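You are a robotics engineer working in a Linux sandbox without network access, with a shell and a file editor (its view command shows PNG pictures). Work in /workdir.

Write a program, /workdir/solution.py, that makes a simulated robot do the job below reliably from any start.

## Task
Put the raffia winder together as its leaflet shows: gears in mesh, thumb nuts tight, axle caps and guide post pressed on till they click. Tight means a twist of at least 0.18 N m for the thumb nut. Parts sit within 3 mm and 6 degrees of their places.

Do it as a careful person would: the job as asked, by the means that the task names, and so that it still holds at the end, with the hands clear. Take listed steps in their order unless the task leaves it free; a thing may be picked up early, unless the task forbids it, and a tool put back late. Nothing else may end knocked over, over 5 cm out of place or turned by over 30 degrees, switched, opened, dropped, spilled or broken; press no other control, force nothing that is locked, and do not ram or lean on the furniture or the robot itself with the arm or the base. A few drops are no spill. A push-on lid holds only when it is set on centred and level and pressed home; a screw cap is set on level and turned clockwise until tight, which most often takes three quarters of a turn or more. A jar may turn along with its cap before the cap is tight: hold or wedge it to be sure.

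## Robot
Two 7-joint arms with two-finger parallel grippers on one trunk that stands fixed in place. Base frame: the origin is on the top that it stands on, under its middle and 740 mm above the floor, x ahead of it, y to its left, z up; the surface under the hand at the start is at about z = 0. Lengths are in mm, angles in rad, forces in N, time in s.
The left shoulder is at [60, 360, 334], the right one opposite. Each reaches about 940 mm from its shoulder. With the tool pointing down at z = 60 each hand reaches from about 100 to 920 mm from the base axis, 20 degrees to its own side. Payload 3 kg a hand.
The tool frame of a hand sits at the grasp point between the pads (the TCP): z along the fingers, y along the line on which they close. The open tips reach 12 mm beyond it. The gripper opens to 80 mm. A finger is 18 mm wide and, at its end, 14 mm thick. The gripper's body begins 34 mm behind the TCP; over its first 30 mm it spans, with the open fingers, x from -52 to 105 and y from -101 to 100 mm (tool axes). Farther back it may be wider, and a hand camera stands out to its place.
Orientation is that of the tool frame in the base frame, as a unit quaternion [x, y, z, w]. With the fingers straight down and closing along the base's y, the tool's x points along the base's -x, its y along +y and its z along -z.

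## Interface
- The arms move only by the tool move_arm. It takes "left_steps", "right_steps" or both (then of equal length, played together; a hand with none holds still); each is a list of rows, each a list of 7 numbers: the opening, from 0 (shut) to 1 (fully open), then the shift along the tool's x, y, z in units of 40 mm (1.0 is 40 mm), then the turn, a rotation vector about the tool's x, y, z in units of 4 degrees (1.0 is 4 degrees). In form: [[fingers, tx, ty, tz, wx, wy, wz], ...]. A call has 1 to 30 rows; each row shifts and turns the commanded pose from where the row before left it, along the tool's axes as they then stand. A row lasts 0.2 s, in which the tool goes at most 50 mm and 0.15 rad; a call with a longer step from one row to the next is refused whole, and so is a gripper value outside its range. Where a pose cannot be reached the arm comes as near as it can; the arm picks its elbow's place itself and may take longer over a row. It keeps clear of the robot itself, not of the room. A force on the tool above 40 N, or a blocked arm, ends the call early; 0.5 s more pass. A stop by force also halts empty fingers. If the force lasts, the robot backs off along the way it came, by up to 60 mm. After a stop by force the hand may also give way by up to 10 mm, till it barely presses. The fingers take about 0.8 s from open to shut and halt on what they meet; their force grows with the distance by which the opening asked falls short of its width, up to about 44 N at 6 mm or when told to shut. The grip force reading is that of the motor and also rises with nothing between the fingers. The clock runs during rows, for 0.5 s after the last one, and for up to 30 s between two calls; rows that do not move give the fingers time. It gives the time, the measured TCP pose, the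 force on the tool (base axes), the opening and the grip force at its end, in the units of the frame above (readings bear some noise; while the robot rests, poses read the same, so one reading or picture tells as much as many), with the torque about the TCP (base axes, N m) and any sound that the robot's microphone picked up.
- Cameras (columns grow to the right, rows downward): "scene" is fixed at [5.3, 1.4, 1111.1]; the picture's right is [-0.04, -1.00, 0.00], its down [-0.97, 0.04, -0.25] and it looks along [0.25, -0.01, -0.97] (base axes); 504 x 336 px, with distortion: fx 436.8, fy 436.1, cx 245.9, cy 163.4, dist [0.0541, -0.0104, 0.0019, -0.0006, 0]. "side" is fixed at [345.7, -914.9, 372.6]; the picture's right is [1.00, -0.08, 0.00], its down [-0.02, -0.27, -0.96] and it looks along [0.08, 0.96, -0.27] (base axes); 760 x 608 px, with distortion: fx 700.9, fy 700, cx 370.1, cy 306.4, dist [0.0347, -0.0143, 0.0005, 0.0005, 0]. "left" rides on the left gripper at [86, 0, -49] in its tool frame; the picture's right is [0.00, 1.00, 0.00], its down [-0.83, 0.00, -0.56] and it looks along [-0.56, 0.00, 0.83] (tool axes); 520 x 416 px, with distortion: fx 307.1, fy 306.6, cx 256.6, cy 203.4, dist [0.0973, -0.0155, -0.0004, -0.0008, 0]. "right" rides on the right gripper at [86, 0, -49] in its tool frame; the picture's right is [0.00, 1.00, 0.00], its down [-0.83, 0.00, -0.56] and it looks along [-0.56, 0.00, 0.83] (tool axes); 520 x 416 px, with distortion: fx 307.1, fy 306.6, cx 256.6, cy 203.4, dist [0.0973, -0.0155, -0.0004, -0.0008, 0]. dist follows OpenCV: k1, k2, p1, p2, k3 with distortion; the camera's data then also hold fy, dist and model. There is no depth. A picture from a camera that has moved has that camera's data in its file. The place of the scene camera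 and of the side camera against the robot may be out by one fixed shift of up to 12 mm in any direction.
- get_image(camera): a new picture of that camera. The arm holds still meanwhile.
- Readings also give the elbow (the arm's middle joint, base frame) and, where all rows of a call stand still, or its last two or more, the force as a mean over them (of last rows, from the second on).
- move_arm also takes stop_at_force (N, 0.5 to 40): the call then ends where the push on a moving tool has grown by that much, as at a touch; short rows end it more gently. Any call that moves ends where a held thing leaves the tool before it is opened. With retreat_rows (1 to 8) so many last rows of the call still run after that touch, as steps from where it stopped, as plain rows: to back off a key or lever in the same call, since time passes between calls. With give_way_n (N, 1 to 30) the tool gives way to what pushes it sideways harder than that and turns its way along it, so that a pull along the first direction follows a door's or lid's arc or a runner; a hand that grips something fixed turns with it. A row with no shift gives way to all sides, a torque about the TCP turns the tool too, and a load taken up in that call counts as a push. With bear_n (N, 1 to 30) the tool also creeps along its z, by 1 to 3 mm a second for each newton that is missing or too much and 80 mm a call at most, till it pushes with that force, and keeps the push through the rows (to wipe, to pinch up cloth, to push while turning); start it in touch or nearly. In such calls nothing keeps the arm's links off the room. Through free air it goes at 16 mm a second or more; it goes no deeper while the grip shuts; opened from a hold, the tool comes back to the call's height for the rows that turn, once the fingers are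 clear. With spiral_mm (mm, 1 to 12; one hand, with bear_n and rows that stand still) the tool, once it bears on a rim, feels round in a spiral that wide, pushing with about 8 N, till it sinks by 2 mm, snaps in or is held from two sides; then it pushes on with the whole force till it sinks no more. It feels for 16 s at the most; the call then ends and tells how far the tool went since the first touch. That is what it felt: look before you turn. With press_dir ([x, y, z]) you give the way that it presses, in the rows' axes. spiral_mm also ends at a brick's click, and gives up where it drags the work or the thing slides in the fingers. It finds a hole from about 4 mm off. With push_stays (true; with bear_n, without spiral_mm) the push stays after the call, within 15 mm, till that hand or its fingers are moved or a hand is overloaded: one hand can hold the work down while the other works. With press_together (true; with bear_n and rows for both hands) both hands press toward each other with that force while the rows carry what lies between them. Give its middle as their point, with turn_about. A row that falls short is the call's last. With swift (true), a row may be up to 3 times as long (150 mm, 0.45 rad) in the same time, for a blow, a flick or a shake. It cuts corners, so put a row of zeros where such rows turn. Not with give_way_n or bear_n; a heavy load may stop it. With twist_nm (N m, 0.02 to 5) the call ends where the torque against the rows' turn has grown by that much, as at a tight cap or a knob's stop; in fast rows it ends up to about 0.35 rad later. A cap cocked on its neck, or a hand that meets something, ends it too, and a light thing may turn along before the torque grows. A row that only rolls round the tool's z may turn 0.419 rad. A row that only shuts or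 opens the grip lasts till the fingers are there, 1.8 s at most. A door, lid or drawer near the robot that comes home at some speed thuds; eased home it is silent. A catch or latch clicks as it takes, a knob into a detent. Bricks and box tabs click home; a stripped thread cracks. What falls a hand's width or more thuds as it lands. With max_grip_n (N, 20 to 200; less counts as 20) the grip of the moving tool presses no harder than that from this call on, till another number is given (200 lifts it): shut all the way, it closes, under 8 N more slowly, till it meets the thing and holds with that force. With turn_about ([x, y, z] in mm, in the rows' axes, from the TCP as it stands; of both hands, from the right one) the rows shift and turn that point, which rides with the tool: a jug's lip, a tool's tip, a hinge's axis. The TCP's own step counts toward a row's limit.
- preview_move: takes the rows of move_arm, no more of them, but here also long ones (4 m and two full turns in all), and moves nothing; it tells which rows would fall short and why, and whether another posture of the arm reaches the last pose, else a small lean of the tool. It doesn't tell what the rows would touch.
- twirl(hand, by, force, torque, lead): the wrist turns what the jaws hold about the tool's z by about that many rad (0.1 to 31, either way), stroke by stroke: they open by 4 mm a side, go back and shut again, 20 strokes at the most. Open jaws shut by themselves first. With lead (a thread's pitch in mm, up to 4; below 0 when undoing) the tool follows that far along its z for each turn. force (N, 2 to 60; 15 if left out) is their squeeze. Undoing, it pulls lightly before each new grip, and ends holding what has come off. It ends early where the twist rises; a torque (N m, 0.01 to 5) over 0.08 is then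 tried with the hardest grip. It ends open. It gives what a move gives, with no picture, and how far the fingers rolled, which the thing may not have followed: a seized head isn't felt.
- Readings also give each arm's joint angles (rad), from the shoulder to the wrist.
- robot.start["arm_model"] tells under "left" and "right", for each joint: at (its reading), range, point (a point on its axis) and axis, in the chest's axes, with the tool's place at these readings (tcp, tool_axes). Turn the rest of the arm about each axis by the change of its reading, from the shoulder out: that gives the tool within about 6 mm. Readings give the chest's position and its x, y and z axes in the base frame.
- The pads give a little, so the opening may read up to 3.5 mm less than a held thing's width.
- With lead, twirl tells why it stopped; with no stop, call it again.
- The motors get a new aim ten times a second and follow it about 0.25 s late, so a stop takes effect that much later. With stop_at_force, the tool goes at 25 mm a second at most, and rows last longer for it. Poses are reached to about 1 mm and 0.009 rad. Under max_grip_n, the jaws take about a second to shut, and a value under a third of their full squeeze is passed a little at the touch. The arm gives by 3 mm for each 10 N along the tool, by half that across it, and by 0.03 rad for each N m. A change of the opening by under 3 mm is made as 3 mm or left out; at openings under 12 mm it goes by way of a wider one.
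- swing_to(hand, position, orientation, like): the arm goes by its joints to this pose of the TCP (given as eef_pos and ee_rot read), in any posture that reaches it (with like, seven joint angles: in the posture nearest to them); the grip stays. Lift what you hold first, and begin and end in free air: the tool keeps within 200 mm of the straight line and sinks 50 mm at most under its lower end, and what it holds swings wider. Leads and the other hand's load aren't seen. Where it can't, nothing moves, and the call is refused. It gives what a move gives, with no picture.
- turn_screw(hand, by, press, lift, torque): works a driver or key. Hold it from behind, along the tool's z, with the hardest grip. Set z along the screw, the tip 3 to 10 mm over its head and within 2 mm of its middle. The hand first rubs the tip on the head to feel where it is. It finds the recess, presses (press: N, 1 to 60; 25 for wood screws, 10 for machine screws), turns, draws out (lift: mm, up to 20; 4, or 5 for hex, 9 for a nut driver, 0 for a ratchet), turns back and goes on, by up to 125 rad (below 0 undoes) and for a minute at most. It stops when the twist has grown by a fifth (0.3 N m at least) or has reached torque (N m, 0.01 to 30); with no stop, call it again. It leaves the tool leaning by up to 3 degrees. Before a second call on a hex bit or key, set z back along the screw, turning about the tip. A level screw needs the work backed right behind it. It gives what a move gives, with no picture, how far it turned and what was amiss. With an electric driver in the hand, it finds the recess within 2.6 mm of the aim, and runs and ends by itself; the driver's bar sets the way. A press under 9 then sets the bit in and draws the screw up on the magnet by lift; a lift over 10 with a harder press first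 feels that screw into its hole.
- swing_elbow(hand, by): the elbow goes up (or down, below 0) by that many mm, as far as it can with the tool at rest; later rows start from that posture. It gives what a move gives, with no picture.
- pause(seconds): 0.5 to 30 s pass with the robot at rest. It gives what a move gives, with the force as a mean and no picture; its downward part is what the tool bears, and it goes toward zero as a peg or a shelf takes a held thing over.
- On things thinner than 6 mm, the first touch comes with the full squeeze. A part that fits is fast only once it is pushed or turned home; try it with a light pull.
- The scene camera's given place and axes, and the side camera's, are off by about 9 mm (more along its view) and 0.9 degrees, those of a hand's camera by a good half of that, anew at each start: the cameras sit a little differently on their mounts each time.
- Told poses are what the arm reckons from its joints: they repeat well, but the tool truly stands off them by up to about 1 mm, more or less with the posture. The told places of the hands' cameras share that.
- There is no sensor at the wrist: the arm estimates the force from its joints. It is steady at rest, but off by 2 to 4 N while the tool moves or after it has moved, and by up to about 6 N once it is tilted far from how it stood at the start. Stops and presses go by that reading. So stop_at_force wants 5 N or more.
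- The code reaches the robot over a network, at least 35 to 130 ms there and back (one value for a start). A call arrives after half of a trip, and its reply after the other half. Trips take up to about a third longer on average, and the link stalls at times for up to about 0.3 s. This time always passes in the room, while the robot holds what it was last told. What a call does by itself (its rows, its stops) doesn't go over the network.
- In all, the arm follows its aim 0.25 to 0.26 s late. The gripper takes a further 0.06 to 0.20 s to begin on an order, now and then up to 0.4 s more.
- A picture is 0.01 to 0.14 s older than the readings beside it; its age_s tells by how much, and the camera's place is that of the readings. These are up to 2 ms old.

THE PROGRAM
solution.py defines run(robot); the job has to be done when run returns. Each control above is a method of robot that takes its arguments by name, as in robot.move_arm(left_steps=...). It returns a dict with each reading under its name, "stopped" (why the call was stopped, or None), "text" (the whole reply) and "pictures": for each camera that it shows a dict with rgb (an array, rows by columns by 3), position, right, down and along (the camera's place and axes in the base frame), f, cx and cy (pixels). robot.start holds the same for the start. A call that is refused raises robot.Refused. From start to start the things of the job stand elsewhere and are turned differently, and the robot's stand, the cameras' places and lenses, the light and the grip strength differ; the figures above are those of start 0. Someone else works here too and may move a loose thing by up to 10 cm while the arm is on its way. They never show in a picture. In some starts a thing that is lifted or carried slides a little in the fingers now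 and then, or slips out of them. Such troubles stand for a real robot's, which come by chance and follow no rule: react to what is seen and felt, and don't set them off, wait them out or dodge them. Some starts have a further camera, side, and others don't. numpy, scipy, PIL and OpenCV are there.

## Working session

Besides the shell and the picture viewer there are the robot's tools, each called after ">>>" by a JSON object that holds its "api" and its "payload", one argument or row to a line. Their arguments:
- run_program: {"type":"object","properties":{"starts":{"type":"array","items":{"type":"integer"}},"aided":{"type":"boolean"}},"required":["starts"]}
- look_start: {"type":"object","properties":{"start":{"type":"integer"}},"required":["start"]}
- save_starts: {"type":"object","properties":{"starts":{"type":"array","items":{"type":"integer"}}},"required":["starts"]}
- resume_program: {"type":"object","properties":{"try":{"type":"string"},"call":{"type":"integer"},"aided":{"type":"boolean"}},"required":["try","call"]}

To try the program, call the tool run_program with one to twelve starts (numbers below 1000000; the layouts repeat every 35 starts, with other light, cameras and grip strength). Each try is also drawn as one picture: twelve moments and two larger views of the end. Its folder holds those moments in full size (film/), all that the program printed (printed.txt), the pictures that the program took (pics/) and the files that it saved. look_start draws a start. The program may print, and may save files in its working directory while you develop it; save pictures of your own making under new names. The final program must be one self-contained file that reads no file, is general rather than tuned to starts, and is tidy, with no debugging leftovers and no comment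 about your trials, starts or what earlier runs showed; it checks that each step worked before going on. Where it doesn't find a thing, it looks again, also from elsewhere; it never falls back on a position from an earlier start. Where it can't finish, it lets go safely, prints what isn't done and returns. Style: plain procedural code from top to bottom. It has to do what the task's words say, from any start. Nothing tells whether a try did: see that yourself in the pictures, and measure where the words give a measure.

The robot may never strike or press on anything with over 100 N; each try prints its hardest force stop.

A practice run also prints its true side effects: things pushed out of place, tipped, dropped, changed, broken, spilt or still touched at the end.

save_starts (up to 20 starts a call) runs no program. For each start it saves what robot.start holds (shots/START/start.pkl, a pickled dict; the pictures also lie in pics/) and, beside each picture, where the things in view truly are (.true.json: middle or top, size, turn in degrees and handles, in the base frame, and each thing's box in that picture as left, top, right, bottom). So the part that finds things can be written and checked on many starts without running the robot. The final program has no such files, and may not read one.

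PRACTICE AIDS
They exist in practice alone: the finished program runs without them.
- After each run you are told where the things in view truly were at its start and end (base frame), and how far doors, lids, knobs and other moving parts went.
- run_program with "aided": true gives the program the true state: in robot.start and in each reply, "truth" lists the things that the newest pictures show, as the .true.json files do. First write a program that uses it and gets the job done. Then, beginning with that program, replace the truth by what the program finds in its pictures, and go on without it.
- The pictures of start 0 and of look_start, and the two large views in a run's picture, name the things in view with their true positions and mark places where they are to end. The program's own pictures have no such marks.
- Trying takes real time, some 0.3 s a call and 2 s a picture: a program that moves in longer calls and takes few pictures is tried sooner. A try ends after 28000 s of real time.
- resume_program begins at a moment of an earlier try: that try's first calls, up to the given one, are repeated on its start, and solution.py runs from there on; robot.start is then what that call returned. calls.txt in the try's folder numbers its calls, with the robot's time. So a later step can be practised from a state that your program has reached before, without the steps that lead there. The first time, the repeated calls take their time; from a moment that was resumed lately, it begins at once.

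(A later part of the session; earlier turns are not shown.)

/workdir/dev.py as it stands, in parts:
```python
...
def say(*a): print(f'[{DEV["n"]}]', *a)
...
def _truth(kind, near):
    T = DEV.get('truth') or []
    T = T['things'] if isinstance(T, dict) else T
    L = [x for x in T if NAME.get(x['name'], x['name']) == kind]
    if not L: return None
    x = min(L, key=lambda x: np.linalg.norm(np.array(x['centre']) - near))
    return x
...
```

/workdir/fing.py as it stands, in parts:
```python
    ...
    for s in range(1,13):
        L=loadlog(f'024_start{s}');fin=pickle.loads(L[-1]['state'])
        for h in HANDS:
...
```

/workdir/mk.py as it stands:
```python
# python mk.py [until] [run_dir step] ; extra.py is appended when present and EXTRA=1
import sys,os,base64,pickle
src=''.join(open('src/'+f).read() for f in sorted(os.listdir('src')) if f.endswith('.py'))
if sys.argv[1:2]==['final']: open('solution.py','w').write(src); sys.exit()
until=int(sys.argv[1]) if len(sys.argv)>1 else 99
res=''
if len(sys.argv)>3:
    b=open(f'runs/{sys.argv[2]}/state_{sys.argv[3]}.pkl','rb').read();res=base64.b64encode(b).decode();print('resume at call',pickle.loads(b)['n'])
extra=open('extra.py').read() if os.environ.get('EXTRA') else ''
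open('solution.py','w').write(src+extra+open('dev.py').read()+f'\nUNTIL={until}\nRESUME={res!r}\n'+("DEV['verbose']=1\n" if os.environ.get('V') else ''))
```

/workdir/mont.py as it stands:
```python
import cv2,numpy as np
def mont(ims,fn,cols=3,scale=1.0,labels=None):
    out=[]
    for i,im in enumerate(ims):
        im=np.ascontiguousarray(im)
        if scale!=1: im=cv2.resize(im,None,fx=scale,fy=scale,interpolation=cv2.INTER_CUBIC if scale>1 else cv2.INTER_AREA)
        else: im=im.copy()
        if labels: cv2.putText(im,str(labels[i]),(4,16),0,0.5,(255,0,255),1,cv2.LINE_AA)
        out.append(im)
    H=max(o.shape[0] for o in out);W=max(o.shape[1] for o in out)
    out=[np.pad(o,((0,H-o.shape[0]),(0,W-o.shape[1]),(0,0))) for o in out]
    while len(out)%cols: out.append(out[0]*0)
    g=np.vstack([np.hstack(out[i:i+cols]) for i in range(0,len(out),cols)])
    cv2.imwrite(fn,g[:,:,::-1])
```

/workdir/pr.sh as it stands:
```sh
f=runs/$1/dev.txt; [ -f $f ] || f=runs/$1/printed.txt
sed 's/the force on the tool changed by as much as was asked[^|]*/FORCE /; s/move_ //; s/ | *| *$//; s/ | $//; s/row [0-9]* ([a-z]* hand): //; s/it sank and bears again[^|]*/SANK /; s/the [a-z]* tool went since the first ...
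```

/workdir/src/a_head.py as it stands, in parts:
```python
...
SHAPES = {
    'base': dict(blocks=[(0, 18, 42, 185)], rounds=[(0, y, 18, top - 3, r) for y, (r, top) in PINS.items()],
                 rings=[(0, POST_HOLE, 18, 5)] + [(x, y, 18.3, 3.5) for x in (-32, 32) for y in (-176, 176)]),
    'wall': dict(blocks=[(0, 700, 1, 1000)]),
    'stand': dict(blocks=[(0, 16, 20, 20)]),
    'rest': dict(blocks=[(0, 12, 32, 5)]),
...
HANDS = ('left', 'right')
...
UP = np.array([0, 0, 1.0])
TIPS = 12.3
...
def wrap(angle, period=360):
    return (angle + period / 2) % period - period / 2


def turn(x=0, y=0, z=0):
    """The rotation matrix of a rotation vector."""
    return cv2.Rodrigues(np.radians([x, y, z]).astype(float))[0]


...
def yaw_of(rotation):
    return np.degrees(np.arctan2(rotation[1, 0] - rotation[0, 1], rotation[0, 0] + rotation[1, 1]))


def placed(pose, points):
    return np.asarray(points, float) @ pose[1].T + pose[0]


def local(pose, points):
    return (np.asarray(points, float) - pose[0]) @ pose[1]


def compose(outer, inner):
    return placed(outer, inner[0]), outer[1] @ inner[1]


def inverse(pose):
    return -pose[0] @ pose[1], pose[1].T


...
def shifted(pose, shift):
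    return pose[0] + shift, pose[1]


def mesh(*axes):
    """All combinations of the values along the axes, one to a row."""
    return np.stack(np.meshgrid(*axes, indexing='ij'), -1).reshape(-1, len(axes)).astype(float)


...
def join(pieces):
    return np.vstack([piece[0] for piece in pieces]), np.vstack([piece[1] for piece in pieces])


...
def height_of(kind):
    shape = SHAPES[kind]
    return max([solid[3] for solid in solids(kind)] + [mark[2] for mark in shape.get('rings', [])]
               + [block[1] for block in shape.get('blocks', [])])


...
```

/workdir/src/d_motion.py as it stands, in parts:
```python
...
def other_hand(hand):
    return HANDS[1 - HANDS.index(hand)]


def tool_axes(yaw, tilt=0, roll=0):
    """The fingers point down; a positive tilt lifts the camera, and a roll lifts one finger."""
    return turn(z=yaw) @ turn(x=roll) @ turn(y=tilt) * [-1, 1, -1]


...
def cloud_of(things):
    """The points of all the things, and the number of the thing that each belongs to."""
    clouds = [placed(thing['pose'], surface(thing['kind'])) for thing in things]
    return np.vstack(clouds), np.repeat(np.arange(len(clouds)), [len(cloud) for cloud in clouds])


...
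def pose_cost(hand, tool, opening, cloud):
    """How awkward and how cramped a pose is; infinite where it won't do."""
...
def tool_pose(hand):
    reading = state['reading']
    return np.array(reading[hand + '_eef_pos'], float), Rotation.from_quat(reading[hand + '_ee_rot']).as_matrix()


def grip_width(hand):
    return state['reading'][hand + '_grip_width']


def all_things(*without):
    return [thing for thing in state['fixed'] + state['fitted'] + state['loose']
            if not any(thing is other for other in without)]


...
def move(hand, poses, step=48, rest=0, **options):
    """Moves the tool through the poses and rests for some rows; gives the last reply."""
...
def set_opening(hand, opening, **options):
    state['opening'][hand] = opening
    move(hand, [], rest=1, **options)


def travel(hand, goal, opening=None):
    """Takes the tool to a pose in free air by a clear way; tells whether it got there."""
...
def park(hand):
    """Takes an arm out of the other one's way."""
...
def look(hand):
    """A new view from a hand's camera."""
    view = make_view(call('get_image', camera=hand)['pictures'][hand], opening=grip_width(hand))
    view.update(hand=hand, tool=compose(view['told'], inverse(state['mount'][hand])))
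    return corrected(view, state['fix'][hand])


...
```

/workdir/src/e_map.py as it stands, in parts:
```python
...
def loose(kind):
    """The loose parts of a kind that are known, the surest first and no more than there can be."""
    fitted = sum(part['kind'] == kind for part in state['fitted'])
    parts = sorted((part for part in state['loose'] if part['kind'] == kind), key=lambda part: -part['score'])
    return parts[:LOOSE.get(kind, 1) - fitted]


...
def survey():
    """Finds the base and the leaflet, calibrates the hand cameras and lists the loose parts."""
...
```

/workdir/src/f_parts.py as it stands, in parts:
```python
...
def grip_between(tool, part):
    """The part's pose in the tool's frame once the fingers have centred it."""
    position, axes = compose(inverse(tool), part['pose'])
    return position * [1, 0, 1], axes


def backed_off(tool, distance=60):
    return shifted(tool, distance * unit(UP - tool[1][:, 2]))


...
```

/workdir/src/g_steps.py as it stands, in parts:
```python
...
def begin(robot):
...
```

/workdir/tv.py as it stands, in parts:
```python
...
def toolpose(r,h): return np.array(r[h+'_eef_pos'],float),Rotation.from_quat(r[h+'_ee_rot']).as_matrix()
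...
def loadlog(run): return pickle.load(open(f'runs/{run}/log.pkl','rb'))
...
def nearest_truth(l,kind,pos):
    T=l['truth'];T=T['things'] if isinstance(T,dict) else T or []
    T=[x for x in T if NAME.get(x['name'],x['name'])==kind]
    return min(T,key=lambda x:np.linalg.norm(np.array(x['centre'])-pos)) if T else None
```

View /workdir/start0/pics/000_side.png

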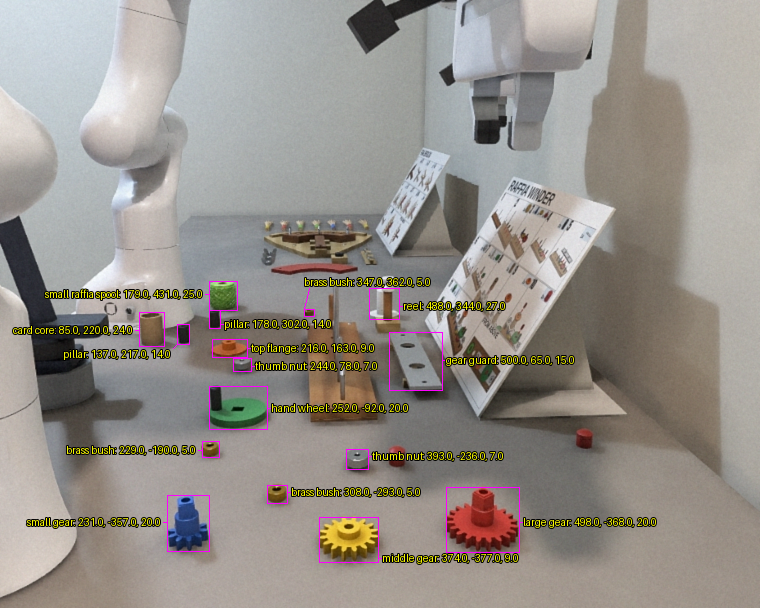

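```bash
cd /workdir; for s in 1 2 6 7 8 9 10 11 3; do echo "#### $s"; sh pr.sh 024_start$s 200 | grep survey | cut -c1-60; sh pr.sh 024_start$s 200 | sed -n '/===== 8 guard/,/===== 9/p' | head -24; done
```

```text
#### 1
[62] survey leaflet [array([179., -0., 0.])] guard:1.00 post
[235] ===== 8 guard t 441.5
[241] pick guard [450. -136.2 12.5] r423 y64 t0 ro0 score 1 True w 43.2 err [-0. -1.2 -0. ] tilt 0 yawerr 0.1
[244] grip 0.57 moved [0.2 0.3 -0. ] [0. -0. 0.] err [-0.2 -1.2 0.8] tilt 0 yawerr 0.0
[244] over r304 y65 t0 ro0 seat [334.6 -187.8 46. ] shift [0.1 -0.4 0. ]
[246] r [335.2 -229.6 65.6] F [0.2 -0.2 -1.9] Mz -0.2 w 43.4 | FORCE
[247] r [334.3 -231.3 58.1] F [0.8 1.1 -2.4] Mz -0.26 w 43.4 | the force on the tool passed its limit at 40 N (the readings are | went: [-0.8, -1.8, -6.0]
[247] lowered True 45.5 off [-0.6 -1.7]
[250] on pin [-0.3 -1.1 1.4] yaw 0.1 match 0.85 err [-0.6 0.1 0.9] tilt 0 yawerr 0.1
[250] confirm True seat yaw -0.1
[250] ===== 9 nut t 467.2
#### 2
[54] survey leaflet [array([176., -1., 0.])] guard:1.00 post
[226] ===== 8 guard t 432.2
[232] r [491.8 -77.3 83.9] F [-0.8 -1.8 3.1] Mz 0.16 w 0.0 | the held thing left the tool; the commanded pose is now the meas
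Looking for it again: the guard slipped from the fingers.
[232] search ['guard'] []
Stopped: no guard is to be seen. Not fitted: guard, nut, nut, wheel, reel, core, flange, cap, cap, spool, post
[294] end t 550.8 cpu 85
#### 6
[58] survey leaflet [array([164., -10., 0.])] guard:1.00 pos
[187] ===== 8 guard t 336.9
[199] pick guard [500.1 64.9 12.2] r572 y48 t0 ro-4 score 1 True w 43.4 err [0.1 -0.1 -0.3] tilt 0 yawerr -0.1
[202] grip 0.15 moved [-0. -0. -0.] [-0. 0. 0.] err [0.8 -2.9 -0.7] tilt 2 yawerr -0.7
[202] over r462 y45 t0 ro-4 seat [385.3 12. 46.1] shift [0.2 0.2 0.1]
[204] r [386.6 -30.2 66.8] F [6.1 0.8 1.3] Mz -0.05 w 33.7 | the force on the tool passed its limit at 40 N (the readings are
[205] r [384.1 -30.2 72.9] F [-0.3 5.3 9.8] Mz -0.4 w 16.2 | | went: [-2.8, -1.0, 3.4]
Looking for it again: the guard slipped from the fingers.
[205] search ['guard'] []
[207] r [380.4 -23.6 173.6] F [1.7 -0.7 1.5] Mz -0.34 w 0.0 | the force on the tool passed its limit at 45 N (the readings are
Stopped: the right arm was stopped on its way. Not fitted: guard, nut, nut, wheel, reel, core, flange, cap, cap, spool, post
[212] end t 400.9 cpu 66
#### 7
[60] survey leaflet [array([175.3, 11.3, 0. ])] guard:1.00 p
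[224] ===== 8 guard t 447.6
[233] pick guard [399. -24.7 11.9] r435 y-1 t-0 ro-4 score 1 True w 43.3 err [-1. 0.3 -0.6] tilt 0 yawerr 0.0
[236] grip 0.36 moved [-0.1 0. -0.1] [-0. 0. 0.1] err [-0.2 -0.6 1.5] tilt 3 yawerr 0.0
[236] over r399 y-16 t0 ro-4 seat [280.3 19.1 46. ] shift [-0.3 0.1 0. ]
[238] lowered True 46.6 off [0.2 0.5]
[241] on pin [0.1 1. 1.2] yaw -44.9 match 0.93 err [-0.6 0.1 0.8] tilt 0 yawerr 0.1
[241] confirm True seat yaw -45.2
[241] ===== 9 nut t 488.5
#### 8
[54] survey leaflet [array([168., -30., 0.])] guard:1.00 pos
[272] ===== 8 guard t 528.8
[272] search ['guard'] []
[302] ELBOW right [0.3 -0.2 1. 2.5 0.2 1.3 -0.2] [8.0, -303.0, 651.0]
Stopped: no guard is to be seen. Not fitted: guard, nut, nut, wheel, reel, core, flange, cap, cap, spool, post
[338] end t 644.4 cpu 122
#### 9
[54] survey leaflet [array([179., 1., 0.])] guard:1.00 post:
[207] ===== 8 guard t 366.1
[216] pick guard [499.1 -35.2 12.6] r515 y57 t0 ro0 score 1 True w 43.6 err [-0.9 -0.2 0.1] tilt 0 yawerr -0.0
[219] grip 0.66 moved [0.1 0.1 0.1] [-0. 0. -0.3] err [-0.9 -1.1 0.6] tilt 0 yawerr 0.1
[219] over r397 y55 t-0 ro0 seat [384. -88.2 46.1] shift [-0.1 0.2 0.1]
[221] r [384.5 -129. 65.5] F [-2.7 0.8 -1.8] Mz -0.03 w 43.6 | FORCE
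[222] r [384. -129.7 59.1] F [-1.3 0.8 0.4] Mz -0.01 w 43.6 | SANK | went: [-0.8, -0.5, -5.4]
[222] lowered True 45.7 off [-0. 0.1]
[225] on pin [-0.5 0.4 1.3] yaw 0.1 match 0.93 err [-0.4 -0.9 0.9] tilt 0 yawerr 0.1
[225] confirm True seat yaw 0.1
[225] ===== 9 nut t 402.5
#### 10
[119] survey leaflet [array([181., -33., 0.])] guard:1.00 po
[252] ===== 8 guard t 433.5
[261] pick guard [450.5 -85.8 12.1] r448 y59 t0 ro0 score 1 True w 43.4 err [0.5 -0.8 -0.4] tilt 0 yawerr 0.1
[264] grip 0.35 moved [-0.1 -0.1 -0.1] [-0. 0. -0.1] err [0.1 -1.8 0.2] tilt 0 yawerr -0.8
[264] over r329 y57 t-0 ro-0 seat [335.3 -138.4 46.1] shift [-0.1 -0.5 0.1]
[266] r [335.9 -179.1 65.8] F [1. 1.2 -0.5] Mz 0.16 w 43.4 | FORCE
[267] r [335.8 -179.6 60. ] F [-0.1 -0.9 3.6] Mz 0.09 w 43.4 | SANK | went: [-0.2, -0.4, -5.4]
[267] lowered True 46.6 off [0.3 0.2]
[270] on pin [-0.1 0.2 0.6] yaw 0.5 match 0.92 err [0.2 -1.2 0.2] tilt 0 yawerr 0.5
[270] confirm True seat yaw 0.2
[270] ===== 9 nut t 470.7
#### 11
[54] survey leaflet [array([175., 24., 0.])] guard:1.00 post
[188] ===== 8 guard t 335.6
[194] pick guard [500.4 -84. 12. ] r492 y62 t0 ro0 score 1 True w 43.3 err [0.4 1. -0.5] tilt 0 yawerr 0.1
[197] grip 0.55 moved [0. 0.1 0. ] [0. -0. -0.3] err [0.1 1. 0. ] tilt 0 yawerr 0.5
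[197] over r374 y61 t0 ro-0 seat [385.6 -136.7 46.1] shift [0.1 0.3 0.1]
[201] r [385.6 -178.4 60.9] F [0.3 -1. 0.3] Mz 0.15 w 43.3 | FORCE
[201] lowered True 46.9 off [-0.2 -0.3]
[204] on pin [0.2 0.1 1.3] yaw 0.3 match 0.91 err [0.8 1.4 0.9] tilt 0 yawerr 0.3
[204] confirm True seat yaw 0.3
[204] ===== 9 nut t 358.2
#### 3
[58] survey leaflet [array([168., 13., 0.])] guard:1.00 post
[249] ===== 8 guard t 467.4
[255] pick guard [500.2 -235. 12.1] r440 y79 t-0 ro-4 score 1 True w 43.3 err [0.2 0. -0.4] tilt 0 yawerr 0.0
[259] grip 0.54 moved [-0.1 0. -0.1] [0. -0. -0.2] err [0.5 -0.7 -0.1] tilt 0 yawerr -0.4
[259] over r327 y85 t0 ro-4 seat [385.3 -288. 46. ] shift [0. 0. 0.]
[261] r [384.2 -330.3 58.6] F [-0.3 -1.4 2.6] Mz 0.05 w 43.3 | FORCE
[261] lowered True 46.3 off [-0.3 -0.5]
[264] on pin [-0.4 -0.5 1.4] yaw 0.2 match 0.93 err [-0.1 -0.5 0.9] tilt 0 yawerr 0.2
[264] confirm True seat yaw 0.0
[264] ===== 9 nut t 504.5
```

```bash
cd /workdir; sed -i "s/^def say(\*a): print(f'\[{DEV\[\"n\"\]}\]', \*a)/def say(*a):\n    with open('dev.txt', 'a') as f: print(f'[{DEV[\"n\"]}]', *a, file=f)/" dev.py; grep -n -A2 "^def say" dev.py; cat runs/024_start2/calls.txt | head -5; ls runs/024_start2 runs/024_start2/film; python -c "
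import json
T=json.load(open('shots/0/pics/000_scene.true.json'))
print(T.keys())
for x in T['things']:
    if 'guard' in x['name'] or 'nut' in x['name']: print(x)
"
```

```text
8:def say(*a):
9-    with open('dev.txt', 'a') as f: print(f'[{DEV["n"]}]', *a, file=f)
10-def _wrap(name, after=None, before=None):
1 0.4 s preview_move
2 4.6 s move_arm
3 4.9 s preview_move
4 7.7 s move_arm
5 7.9 s get_image
runs/024_start2:
calls.txt
film
film.png
log.pkl
pics
printed.txt
solution.py
state_0.pkl
state_1.pkl
state_2.pkl
state_3.pkl
state_4.pkl
state_5.pkl
state_6.pkl
state_7.pkl
state_8.pkl

runs/024_start2/film:
00_0s.png
01_24s.png
02_42s.png
03_66s.png
04_116s.png
05_159s.png
06_189s.png
07_244s.png
08_307s.png
09_385s.png
10_454s.png
11_551s.png
dict_keys(['time_s', 'things'])
{'name': 'gear guard', 'centre': [500.0, 65.0, 15.0], 'size': [240.0, 44.0, 5.0], 'yaw': -90.0, 'tilt': 0, 'foot_top_z': [12.0, 17.0], 'box': [166, 81, 254, 99]}
{'name': 'thumb nut', 'centre': [244.0, 78.0, 7.0], 'size': [26.0, 26.0, 14.0], 'yaw': -33.0, 'tilt': 0, 'foot_top_z': [0.0, 14.0], 'box': [201, 177, 211, 187]}
{'name': 'thumb nut', 'centre': [393.0, -236.0, 7.0], 'size': [26.0, 26.0, 14.0], 'yaw': 96.0, 'tilt': 0, 'foot_top_z': [0.0, 14.0], 'box': [317, 120, 327, 130]}
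```

```bash
cd /workdir; sh pr.sh 024_start8 170 | grep -n -i -B3 -A8 "guard" | sed -n 1,60p | cut -c1-170; echo; sh pr.sh 024_start3 170 | sed -n '/===== 9 nut/,$p' | head -30; echo;  sh pr.sh 024_start9 170 | sed -n '/===== 6 pil/,/===== 8/p'
```

```text
1-[37] calib right [3.1 3. -5.7 -0. 0.6 0.4] [384.8 -34.3 0. ] 0.09 5
2-[54] calib left [-0.8 -2.8 -6. 0.6 -0.1 -0.2] [382.6 -36.5 0. ] -0.11 5
3-[54] search [] []
4:[54] survey leaflet [array([168., -30., 0.])] guard:1.00 post:1.00 wheel:0.79 large gear:0.80 flange:0.78 small gear:0.79 reel:0.70 spool:0.71 pillar:0.84 core:0.80 mid
5-[54] ===== 0 bush t 68.7
6-[60] pick bush [354.2 231.5 0. ] l319 y-7 t0 ro0 score 0.84 True w 17.4 err [-0.8 -2.5 -0.3] tilt 0
7-[63] grip 0.21 moved [-0. -0. -0.] [0. 0. 0.] err [-0.1 -0.1 0.1] tilt 0
8-[63] over l513 y6 t0 ro0 seat [382.1 -37.5 18.6] shift [-2.6 -1.3 0.6]
9-[65] l [382.6 -37.5 152.2] F [-0.3 2.1 3.4] Mz 0.02 w 16.8 | FORCE
10-[66] l [384.6 -36.8 104. ] F [2.7 1.6 1.4] Mz -0.08 w 16.8 | the force on the tool passed its limit at 40 N (the readings are | went: [1.5, 1.1, -48.1]
11-[66] lowered True 89.7 off [2.8 0.4]
12-[69] on pin [0.1 -0. 0.3] yaw -15.2 match 0.7 err [-2.7 -0.5 0.6] tilt 0
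--
26-[103] confirm True seat yaw -0.0
27-[103] ===== 2 bush t 195.5
28-[109] l [486. -75.8 82. ] F [0.7 0.7 1.7] Mz -0.04 w 15.3 | the held thing left the tool; the commanded pose is now the measu
29:Looking for it again: the guard slipped from the fingers.
30-[113] l [492.7 104.3 20.7] F [-0.8 3.1 4.8] Mz -0.01 w 30.9 | FORCE
31-[114] pick bush [489.3 106.2 0.1] l502 y-15 t0 ro0 score 0.81 False w 30.9 err [-1.7 -1.8 -0.2] tilt 0
32-[118] l [492. 103.2 21.3] F [-1.8 5.1 4.1] Mz -0.15 w 30.9 | FORCE
33-[119] pick bush [489.3 106.5 0.3] l503 y-14 t0 ro0 score 0.81 False w 30.9 err [-1.7 -1.5 -0. ] tilt 0
34-[122] pick bush [489.3 106.5 0.3] l502 y-14 t0 ro0 score 0.81 False w 30.9 err [33.3 1.5 -0. ] tilt 0
35-[126] l [455.8 101.8 21.7] F [0. 2.1 5.3] Mz -0.03 w 30.6 | FORCE
36-[127] pick bush [455.1 102.2 0.4] l470 y48 t0 ro0 score 0.85 False w 30.9 err [-0.9 -2.8 0.1] tilt 0
37-[131] l [455.1 106. 19.3] F [0.4 5.2 6.8] Mz 0.0 w 30.9 | FORCE
--
106-[269] lowered True 17.5 off [2. -1.3]
107-[272] on pin [0.3 0.6 1. ] yaw -30.2 match 0.8 err [-1.7 0.7 1.6] tilt 0
108-[272] confirm True seat yaw -30.2
109:[272] ===== 8 guard t 528.8
110:[272] search ['guard'] []
111-[302] ELBOW right [0.3 -0.2 1. 2.5 0.2 1.3 -0.2] [8.0, -303.0, 651.0]
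112:Stopped: no guard is to be seen. Not fitted: guard, nut, nut, wheel, reel, core, flange, cap, cap, spool, post
113-[338] end t 644.4 cpu 122

[264] ===== 9 nut t 504.5
[266] ELBOW right [-1.4 0.2 0.9 2.7 -0.7 0.3 0.7] [145.0, -474.9, 627.9]
[270] ELBOW right [-1.4 0.2 0.9 2.7 -0.7 0.3 0.7] [144.9, -473.9, 628.3]
[270] pick nut [419.9 -489.5 -0.4] r382 y-10 t0 ro0 score 0.73 True w 24.4 err [-0.1 -0.5 -0.6] tilt 0
[273] grip 0.49 moved [-0. -0.1 -0. ] [-0. -0. -0.] err [0.3 0.2 -0.2] tilt 0
[273] over r327 y6 t0 ro0 seat [385.6 -393. 58.2] shift [0.1 0.1 0.2]
[275] r [386. -392.8 74.9] F [0.5 0.8 3.4] Mz 0.0 w 24.4 | FORCE
[275] lowered True 57.3 off [-0.2 0.1]
[287] r [385.3 -392.7 68.7] F [-0.9 0.3 2.3] Mz 0.03 w 24.4 | the torque grew by the amount asked; the commanded pose is now t
[290] r [385.1 -393. 68.6] F [-0.3 0.3 0.5] Mz -0.03 w 24.4 | the torque grew by the amount asked; the commanded pose is now t
[294] on pin [-0.2 0.1 -0.8] yaw -18.5 match 0.58 err [0.3 0.1 -0.8] tilt 0
[294] confirm True seat yaw -18.5
[294] ===== 10 nut t 622.4
[301] pick nut [446.6 -319.3 -0.4] r385 y-6 t0 ro0 score 0.78 True w 24.4 err [0.6 0.7 -0.6] tilt 0
[303] r [442.1 -320.7 128.1] F [-1.3 0.4 0. ] Mz -0.08 w 0.0 | the held thing left the tool; the commanded pose is now the meas
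Looking for it again: the nut slipped from the fingers.
[303] search ['nut'] []
[312] pick nut [461.2 -376.1 -0.2] r402 y152 t0 ro0 score 0.74 True w 24.4 err [0.2 -0.1 -0.4] tilt 180
[315] grip -0.08 moved [0. 0. 0.] [0. -0. -0.] err [-0.3 -0.4 -0.2] tilt 180
[315] over r371 y62 t-0 ro-0 seat [385.2 -182.7 58. ] shift [0.1 0.3 0. ]
[317] lowered True 56.2 off [-0.4 0.3]
Stopped: a thumb nut does not get tight. Not fitted: nut, wheel, reel, core, flange, cap, cap, spool, post
[380] grip -0.01 moved [-0. 0. -0.] [0. 0. -0.] err [-105.7 82.8 -21.7] tilt 180
[383] set down [279.8 -100.2 -0. ]
[386] end t 945.5 cpu 105

[162] ===== 6 pillar t 285.7
[168] pick pillar [171.7 55.7 0. ] r431 y-15 t0 ro0 score 0.8 True w 17.2 err [-0.3 -0.3 -0. ] tilt 0
[170] r [383.4 16.1 129.6] F [-2.4 1. -0.2] Mz -0.1 w 0.0 | the held thing left the tool; the commanded pose is now the meas | heard: thud
Looking for it again: the pillar slipped from the fingers.
[177] pick pillar [205.3 179.4 0.2] r560 y-45 t0 ro0 score 0.74 True w 16.8 err [-0.7 -0.6 0.1] tilt 0
[180] grip 0.74 moved [0.1 -0.1 0.1] [-0. -0. 0.] err [-0.9 0.3 0.6] tilt 0
[180] over r497 y10 t0 ro-0 seat [384.2 16.5 18.4] shift [0. -0.1 0.4]
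[183] lowered True 18.0 off [0.8 0.1]
[186] on pin [0.5 -0. 0.3] yaw 30.2 match 0.74 err [-0.3 -0.6 0.6] tilt 0
[186] confirm True seat yaw 30.2
[186] ===== 7 pillar t 321.8
[186] search ['pillar'] []
[197] pick pillar [331.9 37.8 0.1] l419 y50 t0 ro0 score 0.73 True w 16.5 err [0.9 -0.2 0.1] tilt 0
[201] grip 0.77 moved [0. 0.4 -0. ] [0. -0. 0.] err [-0.4 -0.5 -0.2] tilt 0
[201] over l638 y-31 t-0 ro0 seat [385.1 -192.9 18.2] shift [1. 0.5 0.2]
[203] l [385.3 -188.9 80.7] F [-0.5 0.3 1.5] Mz 0.02 w 16.2 | FORCE
[204] l [385.4 -190.4 47.2] F [-0.3 2. 3.8] Mz 0.01 w 16.2 | SANK | went: [0.4, -0.8, -0.3]
[204] lowered True 18.0 off [0.6 -1.7]
[207] on pin [0.6 0. 0.3] yaw -90.6 match 0.76 err [0.7 0.1 0.5] tilt 0
[207] confirm True seat yaw -90.6
[207] ===== 8 guard t 366.1
```

```bash
cd /workdir; cat > extra.py <<'EOF'

def run(robot):
    begin(robot)
    survey()
    part = loose('guard')[0]
    home = part['pose']
    for d, roll, off, force in ((-1, 0, 15, 200), (2, 0, 15, 200), (2, 4, 15, 200), (5, 0, 15, 200), (2, 8, 15, 200), (2, 0, 15, 20), (-1, 4, 15, 200)):
        opts = []
        cloud = cloud_of(all_things())
        for along, yaw in mesh((-42, -35, 35, 42), (90, -90)):
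            tool = compose(part['pose'], ([-off, along, -d + TIPS - (22 + off / 2) * np.sin(np.radians(roll))], turn(y=-roll) @ tool_axes(yaw)))
            opts += [(pose_cost(h, tool, 80, cloud), h, tool, along) for h in HANDS]
        c, hand, tool, along = min(opts, key=lambda o: o[0])
        say('TEST', d, roll, off, force, 'cost', round(c, 1), hand, along)
        if c == np.inf: continue
        park(other_hand(hand))
        if not travel(hand, backed_off(tool), 80): say('no travel'); continue
        look(hand)
        g = _truth('guard', part['pose'][0]); say('before', g['centre'], g['yaw'], g['tilt'])
        move(hand, [backed_off(tool, 40), tool], step=5, rest=1, stop_at_force=10)
        set_opening(hand, 0, max_grip_n=force)
        say('z', tool_pose(hand)[0], tool[0], 'w', grip_width(hand))
        grip = grip_between(tool_pose(hand), part)
        def show(tag):
            look(hand); p = compose(tool_pose(hand), grip)
            g = _truth('guard', p[0]); say(tag, 'w', grip_width(hand), 'err', placed(p, [0, 0, 2.5]) - g['centre'], g['yaw'], g['tilt'], g['foot_top_z'])
        show('shut')
        move(hand, [backed_off(tool)], step=20); show('lifted')
        hi = shifted(tool, placed(home, [-115, -53, 150]) - home[0])
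        for i in range(2):
            move(hand, [shifted(backed_off(tool), UP * 90), hi], rest=1)
            move(hand, [shifted(backed_off(tool), UP * 90), backed_off(tool)], rest=1); show('waved')
        if grip_width(hand) < 30: break
        down = compose(shifted(home, placed(home, [-15, 0, 0]) - home[0]), inverse(grip))
        move(hand, [shifted(down, 10 * UP)], step=10)
        move(hand, [down], step=3, stop_at_force=8)
        move(hand, [shifted(tool_pose(hand), home[1][:, 0] * 3)], step=3)
        set_opening(hand, 64)
        move(hand, [shifted(tool_pose(hand), 60 * UP)], step=20)
        look(hand)
        g = _truth('guard', part['pose'][0])
        x = local(home, g['centre'])[0]
        part['pose'] = home
        say('left at', local(home, g['centre']))
EOF
EXTRA=1 python mk.py
```

```text
(no output)
```

>>> {"api": "run_program", "payload": {
  "starts": [2,6,9],
  "aided": true
}}

```text
start 2: the program ran to its end; ended at 251 s after 171 calls; force stops 0; side effects: none; picture: runs/025_start2/film.png
truly, at the start (base frame, mm): brass bush middle [160.0, 258.0, 5.0], turned 166.0 degrees; brass bush middle [460.0, 21.0, 5.0], turned -16.0 degrees; brass bush middle [202.0, 6.0, 5.0], turned -143.0 degrees; large gear middle [636.0, -344.0, 20.0], turned 164.0 degrees; small gear middle [327.0, -280.0, 20.0], turned -123.0 degrees; middle gear middle [249.0, -60.0, 9.0], turned -161.0 degrees; pillar middle [444.0, -25.0, 14.0], turned 160.0 degrees; pillar middle [253.0, 209.0, 14.0], turned 24.0 degrees; gear guard middle [500.0, -35.0, 15.0], turned -90.0 degrees; hand wheel middle [434.0, -276.0, 20.0], turned -153.0 degrees; reel middle [408.0, 218.0, 27.0], turned -60.0 degrees; card core middle [97.0, -26.0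, 24.0], turned 65.0 degrees; top flange middle [263.0, 99.0, 9.0], turned 51.0 degrees; small raffia spool middle [454.0, 311.0, 25.0], turned 174.0 degrees; thumb nut middle [295.0, -151.0, 7.0], turned 153.0 degrees; thumb nut middle [299.0, -451.0, 7.0], turned 14.0 degrees
truly, at the end (base frame, mm): brass bush middle [160.0, 258.0, 5.0], turned 166.0 degrees; brass bush middle [460.0, 21.0, 5.0], turned -16.0 degrees; brass bush middle [202.0, 6.0, 5.0], turned -143.0 degrees; small gear middle [327.0, -280.0, 20.0], turned -123.0 degrees; middle gear middle [249.0, -60.0, 9.0], turned -161.0 degrees; pillar middle [452.0, -91.0, 14.0], turned 159.0 degrees; pillar middle [253.0, 209.0, 14.0], turned 24.0 degrees; gear guard middle [489.0, -34.0, 15.0], turned -90.0 degrees; hand wheel middle [434.0, -276.0, 20.0], turned -153.0 degrees; reel middle [408.0, 218.0, 27.0], turned -60.0 degrees; card core middle [97.0, -26.0, 24.0], turned 65.0 degrees; top flange middle [263.0, 99.0, 9.0], turned 51.0 degrees; small raffia spool middle [454.0, 311.0, 25.0], turned 174.0 degrees; thumb nut middle [295.0, -151.0, 7.0], turned 153.0 degrees; thumb nut middle [299.0, -451.0, 7.0], turned 14.0 degrees; axle cap middle [192.0, -212.0, 10.0], turned -127.0 degrees

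start 6: the program ran to its end; ended at 167 s after 115 calls; force stops 0; side effects: none; picture: runs/025_start6/film.png
truly, at the start (base frame, mm): brass bush middle [322.0, 106.0, 5.0], turned 74.0 degrees; brass bush middle [469.0, 349.0, 5.0], turned 112.0 degrees; brass bush middle [461.0, 19.0, 5.0], turned 39.0 degrees; large gear middle [253.0, -157.0, 20.0], turned -164.0 degrees; small gear middle [137.0, 153.0, 20.0], turned -62.0 degrees; middle gear middle [281.0, 222.0, 9.0], turned -113.0 degrees; pillar middle [234.0, 434.0, 14.0], turned -90.0 degrees; pillar middle [306.0, -81.0, 14.0], turned 43.0 degrees; gear guard middle [500.0, 65.0, 15.0], turned -90.0 degrees; hand wheel middle [420.0, -156.0, 20.0], turned 62.0 degrees; reel middle [320.0, 362.0, 27.0], turned -35.0 degrees; card core middle [350.0, 515.0, 24.0], turned -143.0 degrees; top flange middle [164.0, 40.0, 9.0], turned -137.0 degrees; small raffia spool middle [546.0, 409.0, 25.0], turned 95.0 degrees; thumb nut middle [304.0, -242.0, 7.0], turned 119.0 degrees; thumb nut middle [296.0, -5.0, 7.0], turned -140.0 degrees
truly, at the end (base frame, mm): brass bush middle [322.0, 106.0, 5.0], turned 74.0 degrees; brass bush middle [469.0, 349.0, 5.0], turned 112.0 degrees; brass bush middle [473.0, 15.0, 5.0], turned 33.0 degrees; large gear middle [253.0, -157.0, 20.0], turned -164.0 degrees; small gear middle [137.0, 153.0, 20.0], turned -62.0 degrees; middle gear middle [281.0, 222.0, 9.0], turned -113.0 degrees; pillar middle [234.0, 434.0, 14.0], turned -90.0 degrees; pillar middle [306.0, -81.0, 14.0], turned 43.0 degrees; gear guard middle [488.0, 67.0, 15.0], turned -91.0 degrees; hand wheel middle [420.0, -156.0, 20.0], turned 62.0 degrees; reel middle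 [320.0, 362.0, 27.0], turned -35.0 degrees; card core middle [350.0, 515.0, 24.0], turned -143.0 degrees; top flange middle [164.0, 40.0, 9.0], turned -137.0 degrees; small raffia spool middle [546.0, 409.0, 25.0], turned 95.0 degrees; thumb nut middle [304.0, -242.0, 7.0], turned 119.0 degrees; thumb nut middle [296.0, -5.0, 7.0], turned -140.0 degrees

start 9: the program ran to its end; ended at 215 s after 151 calls; force stops 0; side effects: none; picture: runs/025_start9/film.png
truly, at the start (base frame, mm): brass bush middle [252.0, 170.0, 5.0], turned -52.0 degrees; brass bush middle [317.0, -26.0, 5.0], turned 106.0 degrees; brass bush middle [303.0, -111.0, 5.0], turned -122.0 degrees; large gear middle [398.0, -470.0, 20.0], turned 113.0 degrees; small gear middle [165.0, -229.0, 20.0], turned 65.0 degrees; middle gear middle [281.0, 67.0, 9.0], turned 94.0 degrees; pillar middle [172.0, 56.0, 14.0], turned -76.0 degrees; pillar middle [206.0, 180.0, 14.0], turned 152.0 degrees; gear guard middle [500.0, -35.0, 15.0], turned -90.0 degrees; hand wheel middle [485.0, -263.0, 20.0], turned -167.0 degrees; reel middle [527.0, 378.0, 27.0], turned 94.0 degrees; card core middle [131.0, 168.0, 24.0], turned -27.0 degrees; top flange middle [400.0, 351.0, 9.0], turned -12.0 degrees; small raffia spool middle [533.0, 228.0, 25.0], turned -62.0 degrees; thumb nut middle [267.0, -53.0, 7.0], turned 30.0 degrees; thumb nut middle [528.0, -402.0, 7.0], turned 167.0 degrees
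truly, at the end (base frame, mm): brass bush middle [252.0, 170.0, 5.0], turned -52.0 degrees; brass bush middle [317.0, -26.0, 5.0], turned 106.0 degrees; brass bush middle [303.0, -111.0, 5.0], turned -122.0 degrees; large gear middle [398.0, -470.0, 20.0], turned 113.0 degrees; small gear middle [165.0, -229.0, 20.0], turned 65.0 degrees; middle gear middle [281.0, 68.0, 9.0], turned 94.0 degrees; pillar middle [172.0, 56.0, 14.0], turned -76.0 degrees; pillar middle [206.0, 180.0, 14.0], turned 152.0 degrees; gear guard middle [242.0, -64.0, 17.0], turned -99.0 degrees; hand wheel middle [485.0, -263.0, 20.0], turned -167.0 degrees; reel middle [527.0, 378.0, 27.0], turned 94.0 degrees; card core middle [131.0, 168.0, 24.0], turned -27.0 degrees; top flange middle [400.0, 351.0, 9.0], turned -12.0 degrees; small raffia spool middle [533.0, 228.0, 25.0], turned -62.0 degrees; thumb nut middle [267.0, -52.0, 7.0], turned 33.0 degrees; thumb nut middle [528.0, -402.0, 7.0], turned 167.0 degrees
```

```bash
cd /workdir; for s in 2 6 9; do echo "#### $s"; sh pr.sh 025_start$s 130 | sed -n '/survey/,$p' | cut -c1-110; done
```

```text
#### 2
[54] survey leaflet [array([179., 2., 0.])] guard:1.00 post:1.00 middle gear:0.92 wheel:0.80 flange:0.80 reel:
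[54] TEST -1 0 15 200 cost 7.1 right -42.0
[60] before [500.0, -35.0, 15.0] -90.0 0
[62] z [484.8 -77.9 25.6] [485. -77.4 25.3] w 43.2
[63] shut w 43.2 err [0.8 -2.4 -0.5] -89.0 0 [12.0, 17.0]
[65] lifted w 43.2 err [-0.1 -3. 0.1] -90.0 0 [71.0, 77.0]
[68] waved w 43.2 err [0.8 -3.1 -0.2] -90.0 0 [71.0, 77.0]
[71] waved w 43.2 err [0. -1.9 4.8] -90.0 5 [57.0, 84.0]
[77] left at [-11.2 2.4 3. ]
[77] TEST 2 0 15 200 cost 7.2 right -35.0
[80] before [489.0, -33.0, 15.0] -90.0 0
[82] z [485.1 -70. 22. ] [485.1 -70.4 22.3] w 43.8
[83] shut w 43.8 err [-0.7 -2.4 -0.6] -91.0 0 [12.0, 17.0]
[85] lifted w 43.8 err [-0.5 -2.6 0.1] -91.0 1 [72.0, 78.0]
[88] waved w 43.8 err [-0.9 -3. -0.2] -91.0 1 [71.0, 78.0]
[91] waved w 43.8 err [-0.8 -3.1 -0.3] -91.0 0 [71.0, 78.0]
[97] left at [-11.2 2.4 3. ]
[97] TEST 2 4 15 200 cost 15.4 right -35.0
[100] before [489.0, -33.0, 15.0] -91.0 0
[102] z [484.5 -70.2 21. ] [485.1 -70.4 20.2] w 43.8
[103] shut w 43.8 err [-0.7 -2.4 -1.6] -91.0 0 [12.0, 17.0]
[105] lifted w 43.8 err [-0.8 -3. -1.5] -91.0 0 [71.0, 77.0]
[108] waved w 43.8 err [-0. -2.5 -1.4] -91.0 0 [71.0, 77.0]
[111] waved w 43.8 err [-0.5 -2.2 -0.8] -90.0 0 [71.0, 76.0]
[117] left at [-11.2 2.4 3. ]
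[117] TEST 5 0 15 200 cost 7.3 right -35.0
[120] before [489.0, -33.0, 15.0] -91.0 0
[122] z [484.9 -69.9 19. ] [485.1 -70.4 19.3] w 43.6
[123] shut w 43.6 err [0.1 -2.3 -0.4] -90.0 0 [12.0, 17.0]
[125] lifted w 43.6 err [-0.3 -2.3 -0.5] -90.0 1 [71.0, 78.0]
[128] waved w 43.6 err [0.1 -1.5 1.4] -90.0 2 [67.0, 80.0]
[131] waved w 43.6 err [0.2 -2.2 2.2] -90.0 2 [66.0, 80.0]
[137] left at [-12.2 2.4 3. ]
[137] TEST 2 8 15 200 cost inf left -42.0
[137] TEST 2 0 15 20 cost 7.2 right -35.0
[140] before [488.0, -33.0, 15.0] -90.0 0
[142] z [485.4 -70.6 22.4] [485.1 -70.4 22.3] w 43.9
[143] shut w 43.9 err [-0.6 -2.4 -0.5] -90.0 0 [12.0, 17.0]
[145] lifted w 43.9 err [-0.1 -1.9 -0.4] -90.0 0 [72.0, 77.0]
[148] waved w 43.9 err [0. -2.2 0. ] -90.0 0 [71.0, 77.0]
[151] waved w 43.9 err [0.1 -1.8 0.1] -90.0 0 [72.0, 77.0]
[157] left at [-11.2 1.4 3. ]
[157] TEST -1 4 15 200 cost 5.7 right -42.0
[160] before [489.0, -34.0, 15.0] -90.0 0
[161] r [484.3 -76.7 43.9] F [1.3 -1.5 3.1] Mz 0.23 w 80.0 | FORCE
[162] z [484.1 -77.2 43.8] [485. -77.4 23.2] w 0.0
[163] shut w 0.0 err [-2.5 -1.3 -1.4] -90.0 0 [12.0, 17.0]
[165] lifted w 0.0 err [-3.6 -1.8 37.1] -90.0 0 [12.0, 17.0]
[168] waved w 0.0 err [-4.6 -1.5 37.9] -90.0 0 [12.0, 17.0]
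[171] waved w 0.0 err [-4.3 -1.5 37.4] -90.0 0 [12.0, 17.0]
[171] end t 251.0 cpu 33
#### 6
[55] survey leaflet [array([164., -10., 0.])] guard:1.00 post:1.00 middle gear:0.99 wheel:0.78 spool:0.79 flan
[55] TEST -1 0 15 200 cost 15.8 left -35.0
[58] before [500.0, 65.0, 15.0] -90.0 0
[60] z [485.1 29.7 26.2] [485.2 29.7 25.3] w 43.5
[61] shut w 43.5 err [1.1 -2.3 -0.5] -89.0 0 [12.0, 17.0]
[63] lifted w 43.5 err [0.9 -2.4 0.2] -89.0 0 [70.0, 77.0]
[66] waved w 43.5 err [0.8 -2.1 0.4] -89.0 0 [72.0, 77.0]
[69] waved w 43.5 err [0.8 -2.6 -0.4] -89.0 1 [71.0, 79.0]
[75] left at [-11.2 2.3 3. ]
[75] TEST 2 0 15 200 cost inf left -42.0
[75] TEST 2 4 15 200 cost 17.4 left -35.0
[78] before [489.0, 67.0, 15.0] -90.0 0
[80] z [485.3 29.4 21. ] [485.2 29.7 20.2] w 44.0
[81] shut w 44.0 err [0.2 -2.2 -1.5] -91.0 0 [12.0, 17.0]
[83] lifted w 44.0 err [0.3 -2.8 -0.4] -91.0 0 [70.0, 77.0]
[86] waved w 44.0 err [-0.4 -2.6 -1.5] -91.0 0 [70.0, 77.0]
[89] waved w 44.0 err [0.3 -2.5 -0.7] -91.0 0 [71.0, 78.0]
[95] left at [-12.2 2.3 3. ]
[95] TEST 5 0 15 200 cost inf left -42.0
[95] TEST 2 8 15 200 cost inf left -42.0
[95] TEST 2 0 15 20 cost inf left -42.0
[95] TEST -1 4 15 200 cost 7.1 left -42.0
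[98] before [488.0, 67.0, 15.0] -91.0 0
[100] z [485. 22.6 23.4] [485.2 22.7 23.2] w 43.4
[101] shut w 43.4 err [0. -2.3 -1.6] -91.0 0 [12.0, 17.0]
[103] lifted w 43.4 err [-0.3 -2.9 -1.7] -91.0 1 [71.0, 78.0]
[106] waved w 43.4 err [-0.1 -2.6 -1. ] -91.0 0 [71.0, 77.0]
[109] waved w 43.4 err [-0.2 -2.7 -1.2] -91.0 0 [71.0, 77.0]
[115] left at [-12.2 2.3 3. ]
[115] end t 167.2 cpu 32
#### 9
[54] survey leaflet [array([179., 3., 0.])] guard:1.00 post:1.00 middle gear:0.96 wheel:0.76 flange:0.78 spool
[54] TEST -1 0 15 200 cost 7.0 right -42.0
[60] before [500.0, -35.0, 15.0] -90.0 0
[62] z [484.4 -77.6 25.5] [484.3 -77.6 25.3] w 43.6
[63] shut w 43.6 err [-0.5 -1.6 -0.4] -90.0 1 [12.0, 18.0]
[65] lifted w 43.6 err [-0.4 -2.4 -0.7] -90.0 1 [72.0, 78.0]
[68] waved w 43.6 err [-0.7 -2.3 -0.3] -90.0 1 [72.0, 79.0]
[71] waved w 43.6 err [-0.8 -2. 2.5] -90.0 3 [62.0, 80.0]
[77] left at [-11.5 2.6 3. ]
[77] TEST 2 0 15 200 cost 7.1 right -35.0
[80] before [488.0, -33.0, 15.0] -90.0 0
[82] z [484.1 -71.4 23.3] [484.3 -70.6 22.3] w 43.6
[83] shut w 43.6 err [-0.8 -2.6 -0.5] -90.0 0 [12.0, 17.0]
[85] lifted w 43.6 err [-0.8 -2.1 -0.6] -90.0 1 [69.0, 77.0]
[88] waved w 43.6 err [-0.2 -2.5 -0.3] -91.0 0 [71.0, 77.0]
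[91] waved w 43.6 err [-1.1 -2.6 -0.1] -90.0 0 [71.0, 77.0]
[97] left at [-11.5 1.6 3. ]
[97] TEST 2 4 15 200 cost 15.3 right -35.0
[100] before [488.0, -34.0, 15.0] -90.0 0
[102] z [484. -71.1 20.1] [484.3 -70.6 20.2] w 43.9
[103] shut w 43.9 err [-1.1 -1.5 -1.5] -91.0 0 [12.0, 17.0]
[105] lifted w 43.9 err [-1.1 -2. -0.7] -91.0 0 [72.0, 78.0]
[108] waved w 43.9 err [-0.9 -2. -0.7] -91.0 1 [71.0, 79.0]
[111] waved w 43.9 err [-0.8 -1.7 -0.5] -91.0 1 [70.0, 78.0]
[117] left at [-10.5 1.6 3. ]
[117] TEST 5 0 15 200 cost 7.2 right -35.0
[120] before [489.0, -34.0, 15.0] -91.0 0
[122] z [484.5 -70.3 20.2] [484.3 -70.6 19.3] w 43.9
[123] shut w 43.9 err [-0.3 -0.5 -0.5] -90.0 0 [12.0, 17.0]
[125] lifted w 43.9 err [-0.1 0. -0.1] -90.0 0 [71.0, 77.0]
[128] waved w 43.9 err [-0.5 -0.4 0.1] -90.0 0 [71.0, 78.0]
[131] waved w 43.9 err [-0.7 -1.3 -0.1] -90.0 0 [71.0, 77.0]
[137] left at [-11.5 1.6 3. ]
[137] TEST 2 8 15 200 cost inf left -42.0
[137] TEST 2 0 15 20 cost 7.1 right -35.0
[140] before [488.0, -34.0, 15.0] -90.0 0
[142] z [484.3 -70.5 22.8] [484.3 -70.6 22.3] w 43.9
[143] shut w 43.9 err [-0.6 -1.6 -0.5] -90.0 0 [12.0, 17.0]
[145] lifted w 43.9 err [-0.9 -1.2 -0.6] -90.0 0 [71.0, 76.0]
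[146] r [369.1 -123.8 172.4] F [-1. -0.9 -0.4] Mz 0.0 w 28.7 | the held thing left the tool; the commanded pos
[148] waved w 0.0 err [242.8 28.4 57.8] -99.0 3 [9.0, 25.0]
[151] waved w 0.0 err [243.4 28.2 56.7] -99.0 3 [9.0, 25.0]
[151] end t 215.2 cpu 32
```

```bash
cd /workdir; cat > t.py <<'EOF'
from tv import *
import re
for s in range(1,13):
    run=f'024_start{s}';L=loadlog(run);out=[]
    for l in L:
        st=pickle.loads(l['state']);load=st['load'][l['hand']]
        if not load or load['kind'] in('cap','post'): continue
        tool=toolpose(l['r'],l['hand']);p=compose(tool,load['grip']);c=placed(p,[0,0,height_of(load['kind'])/2])
        x=nearest_truth(l,load['kind'],c)
        if not x: continue
        e=(np.array(x['centre'])-c)@tool[1]
        k=load['kind'];ye=wrap(x['yaw']+(11.25 if k=='middle gear' else 90 if k=='guard' else 0)-yaw_of(p[1]),360/SHAPES[k].get('teeth',2 if k=='guard' else 4)) if 'period' in SHAPES[k] else 0
        out.append(f"{k[:3]}({e[0]:.0f},{e[2]:.0f}"+(f",t{x['tilt']}" if x['tilt'] else '')+(f",y{ye:.0f}" if abs(ye)>1.5 else '')+')')
    print(s,' '.join(out).replace('-0','0'))
EOF
export OMP_NUM_THREADS=1 OPENBLAS_NUM_THREADS=1; python t.py
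```

```text
1 bus(-1,0) bus(1,0) bus(0,0) cor(0,-1) sma(1,0) sma(-1,0) mid(1,1,y-8) mid(0,-1) lar(-1,0) pil(0,-1) pil(0,-1) gua(-1,1) nut(0,-1) nut(-1,-1) whe(0,0) whe(0,0) whe(-1,0) ree(-1,1) cor(0,0) fla(0,-1) spo(-1,0)
2 bus(-1,0) bus(-1,0) bus(-1,-1) bus(0,-1) bus(1,0) sma(0,-1) mid(-1,0,y2) lar(1,0) pil(1,0,t1) pil(0,0)
3 bus(1,0) bus(-1,0) sma(-1,1,y-5) bus(1,0) bus(0,0) sma(1,0,y-3) mid(0,0) mid(1,0) lar(1,0) pil(1,-1) cor(0,-1,t1) pil(1,0) pil(0,0) gua(-1,-1) nut(0,-1) nut(0,0,t180) nut(125,-23,t180)
4 bus(0,0,t1) bus(0,-1) bus(0,0) sma(1,0,y-6)
5 bus(-1,0) bus(-2,0) bus(-1,0) bus(-1,0) bus(-1,0) bus(-3,-1) bus(-2,-1) bus(-1,-1) bus(-2,0) bus(-2,-1,t1) bus(-1,-1,t1) bus(-2,-1) bus(-2,-1) bus(-1,2)
6 bus(0,0) bus(2,0) bus(0,0) sma(0,-1) mid(0,0) lar(0,0) pil(0,-1) pil(0,-1) pil(0,-1) gua(-3,-1,t2)
7 bus(1,-1) bus(2,-1) pil(1,-1) bus(1,0) sma(2,0) mid(1,0) mid(0,0) lar(1,0) lar(1,0) pil(1,-1,t1) pil(1,-1) gua(-1,1,t3) nut(1,0,t1) nut(0,0)
8 bus(-1,0) bus(1,0) bus(0,0) bus(0,1) sma(0,1) mid(1,1,y6) mid(-1,0) lar(-2,1) pil(-1,0) pil(-1,2,t1) pil(1,0)
9 bus(0,0) bus(0,0) bus(0,-1) sma(0,0) sma(0,0) mid(1,-1) lar(0,0) pil(0,0) pil(1,0) gua(-1,0) nut(0,-1,t1) nut(0,-1) whe(-1,-1) ree(1,0) cor(0,0) fla(1,-1) spo(0,0)
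10 bus(0,-1) bus(0,0) bus(-1,0) sma(-1,0) mid(0,0) lar(2,0) lar(1,0) pil(0,-1) pil(0,-1) gua(-1,0) nut(1,0) nut(1,0) nut(1,0) whe(1,-1) ree(0,-1) ree(0,0) cor(0,-1,t1) fla(0,-1) spo(-1,0)
11 bus(-1,0) bus(-1,0) bus(0,-1) sma(-1,0) mid(0,-1) lar(2,1) lar(1,0) pil(1,-1) pil(2,0) gua(1,0) nut(1,0) nut(1,0) whe(0,-1) ree(1,1) cor(0,-1) fla(-1,0) spo(-2,0)
12 bus(1,-1) bus(-1,-1) bus(0,-1) sma(-1,0,t1) mid(-1,0) lar(1,0) pil(0,-1) pil(0,0)
```

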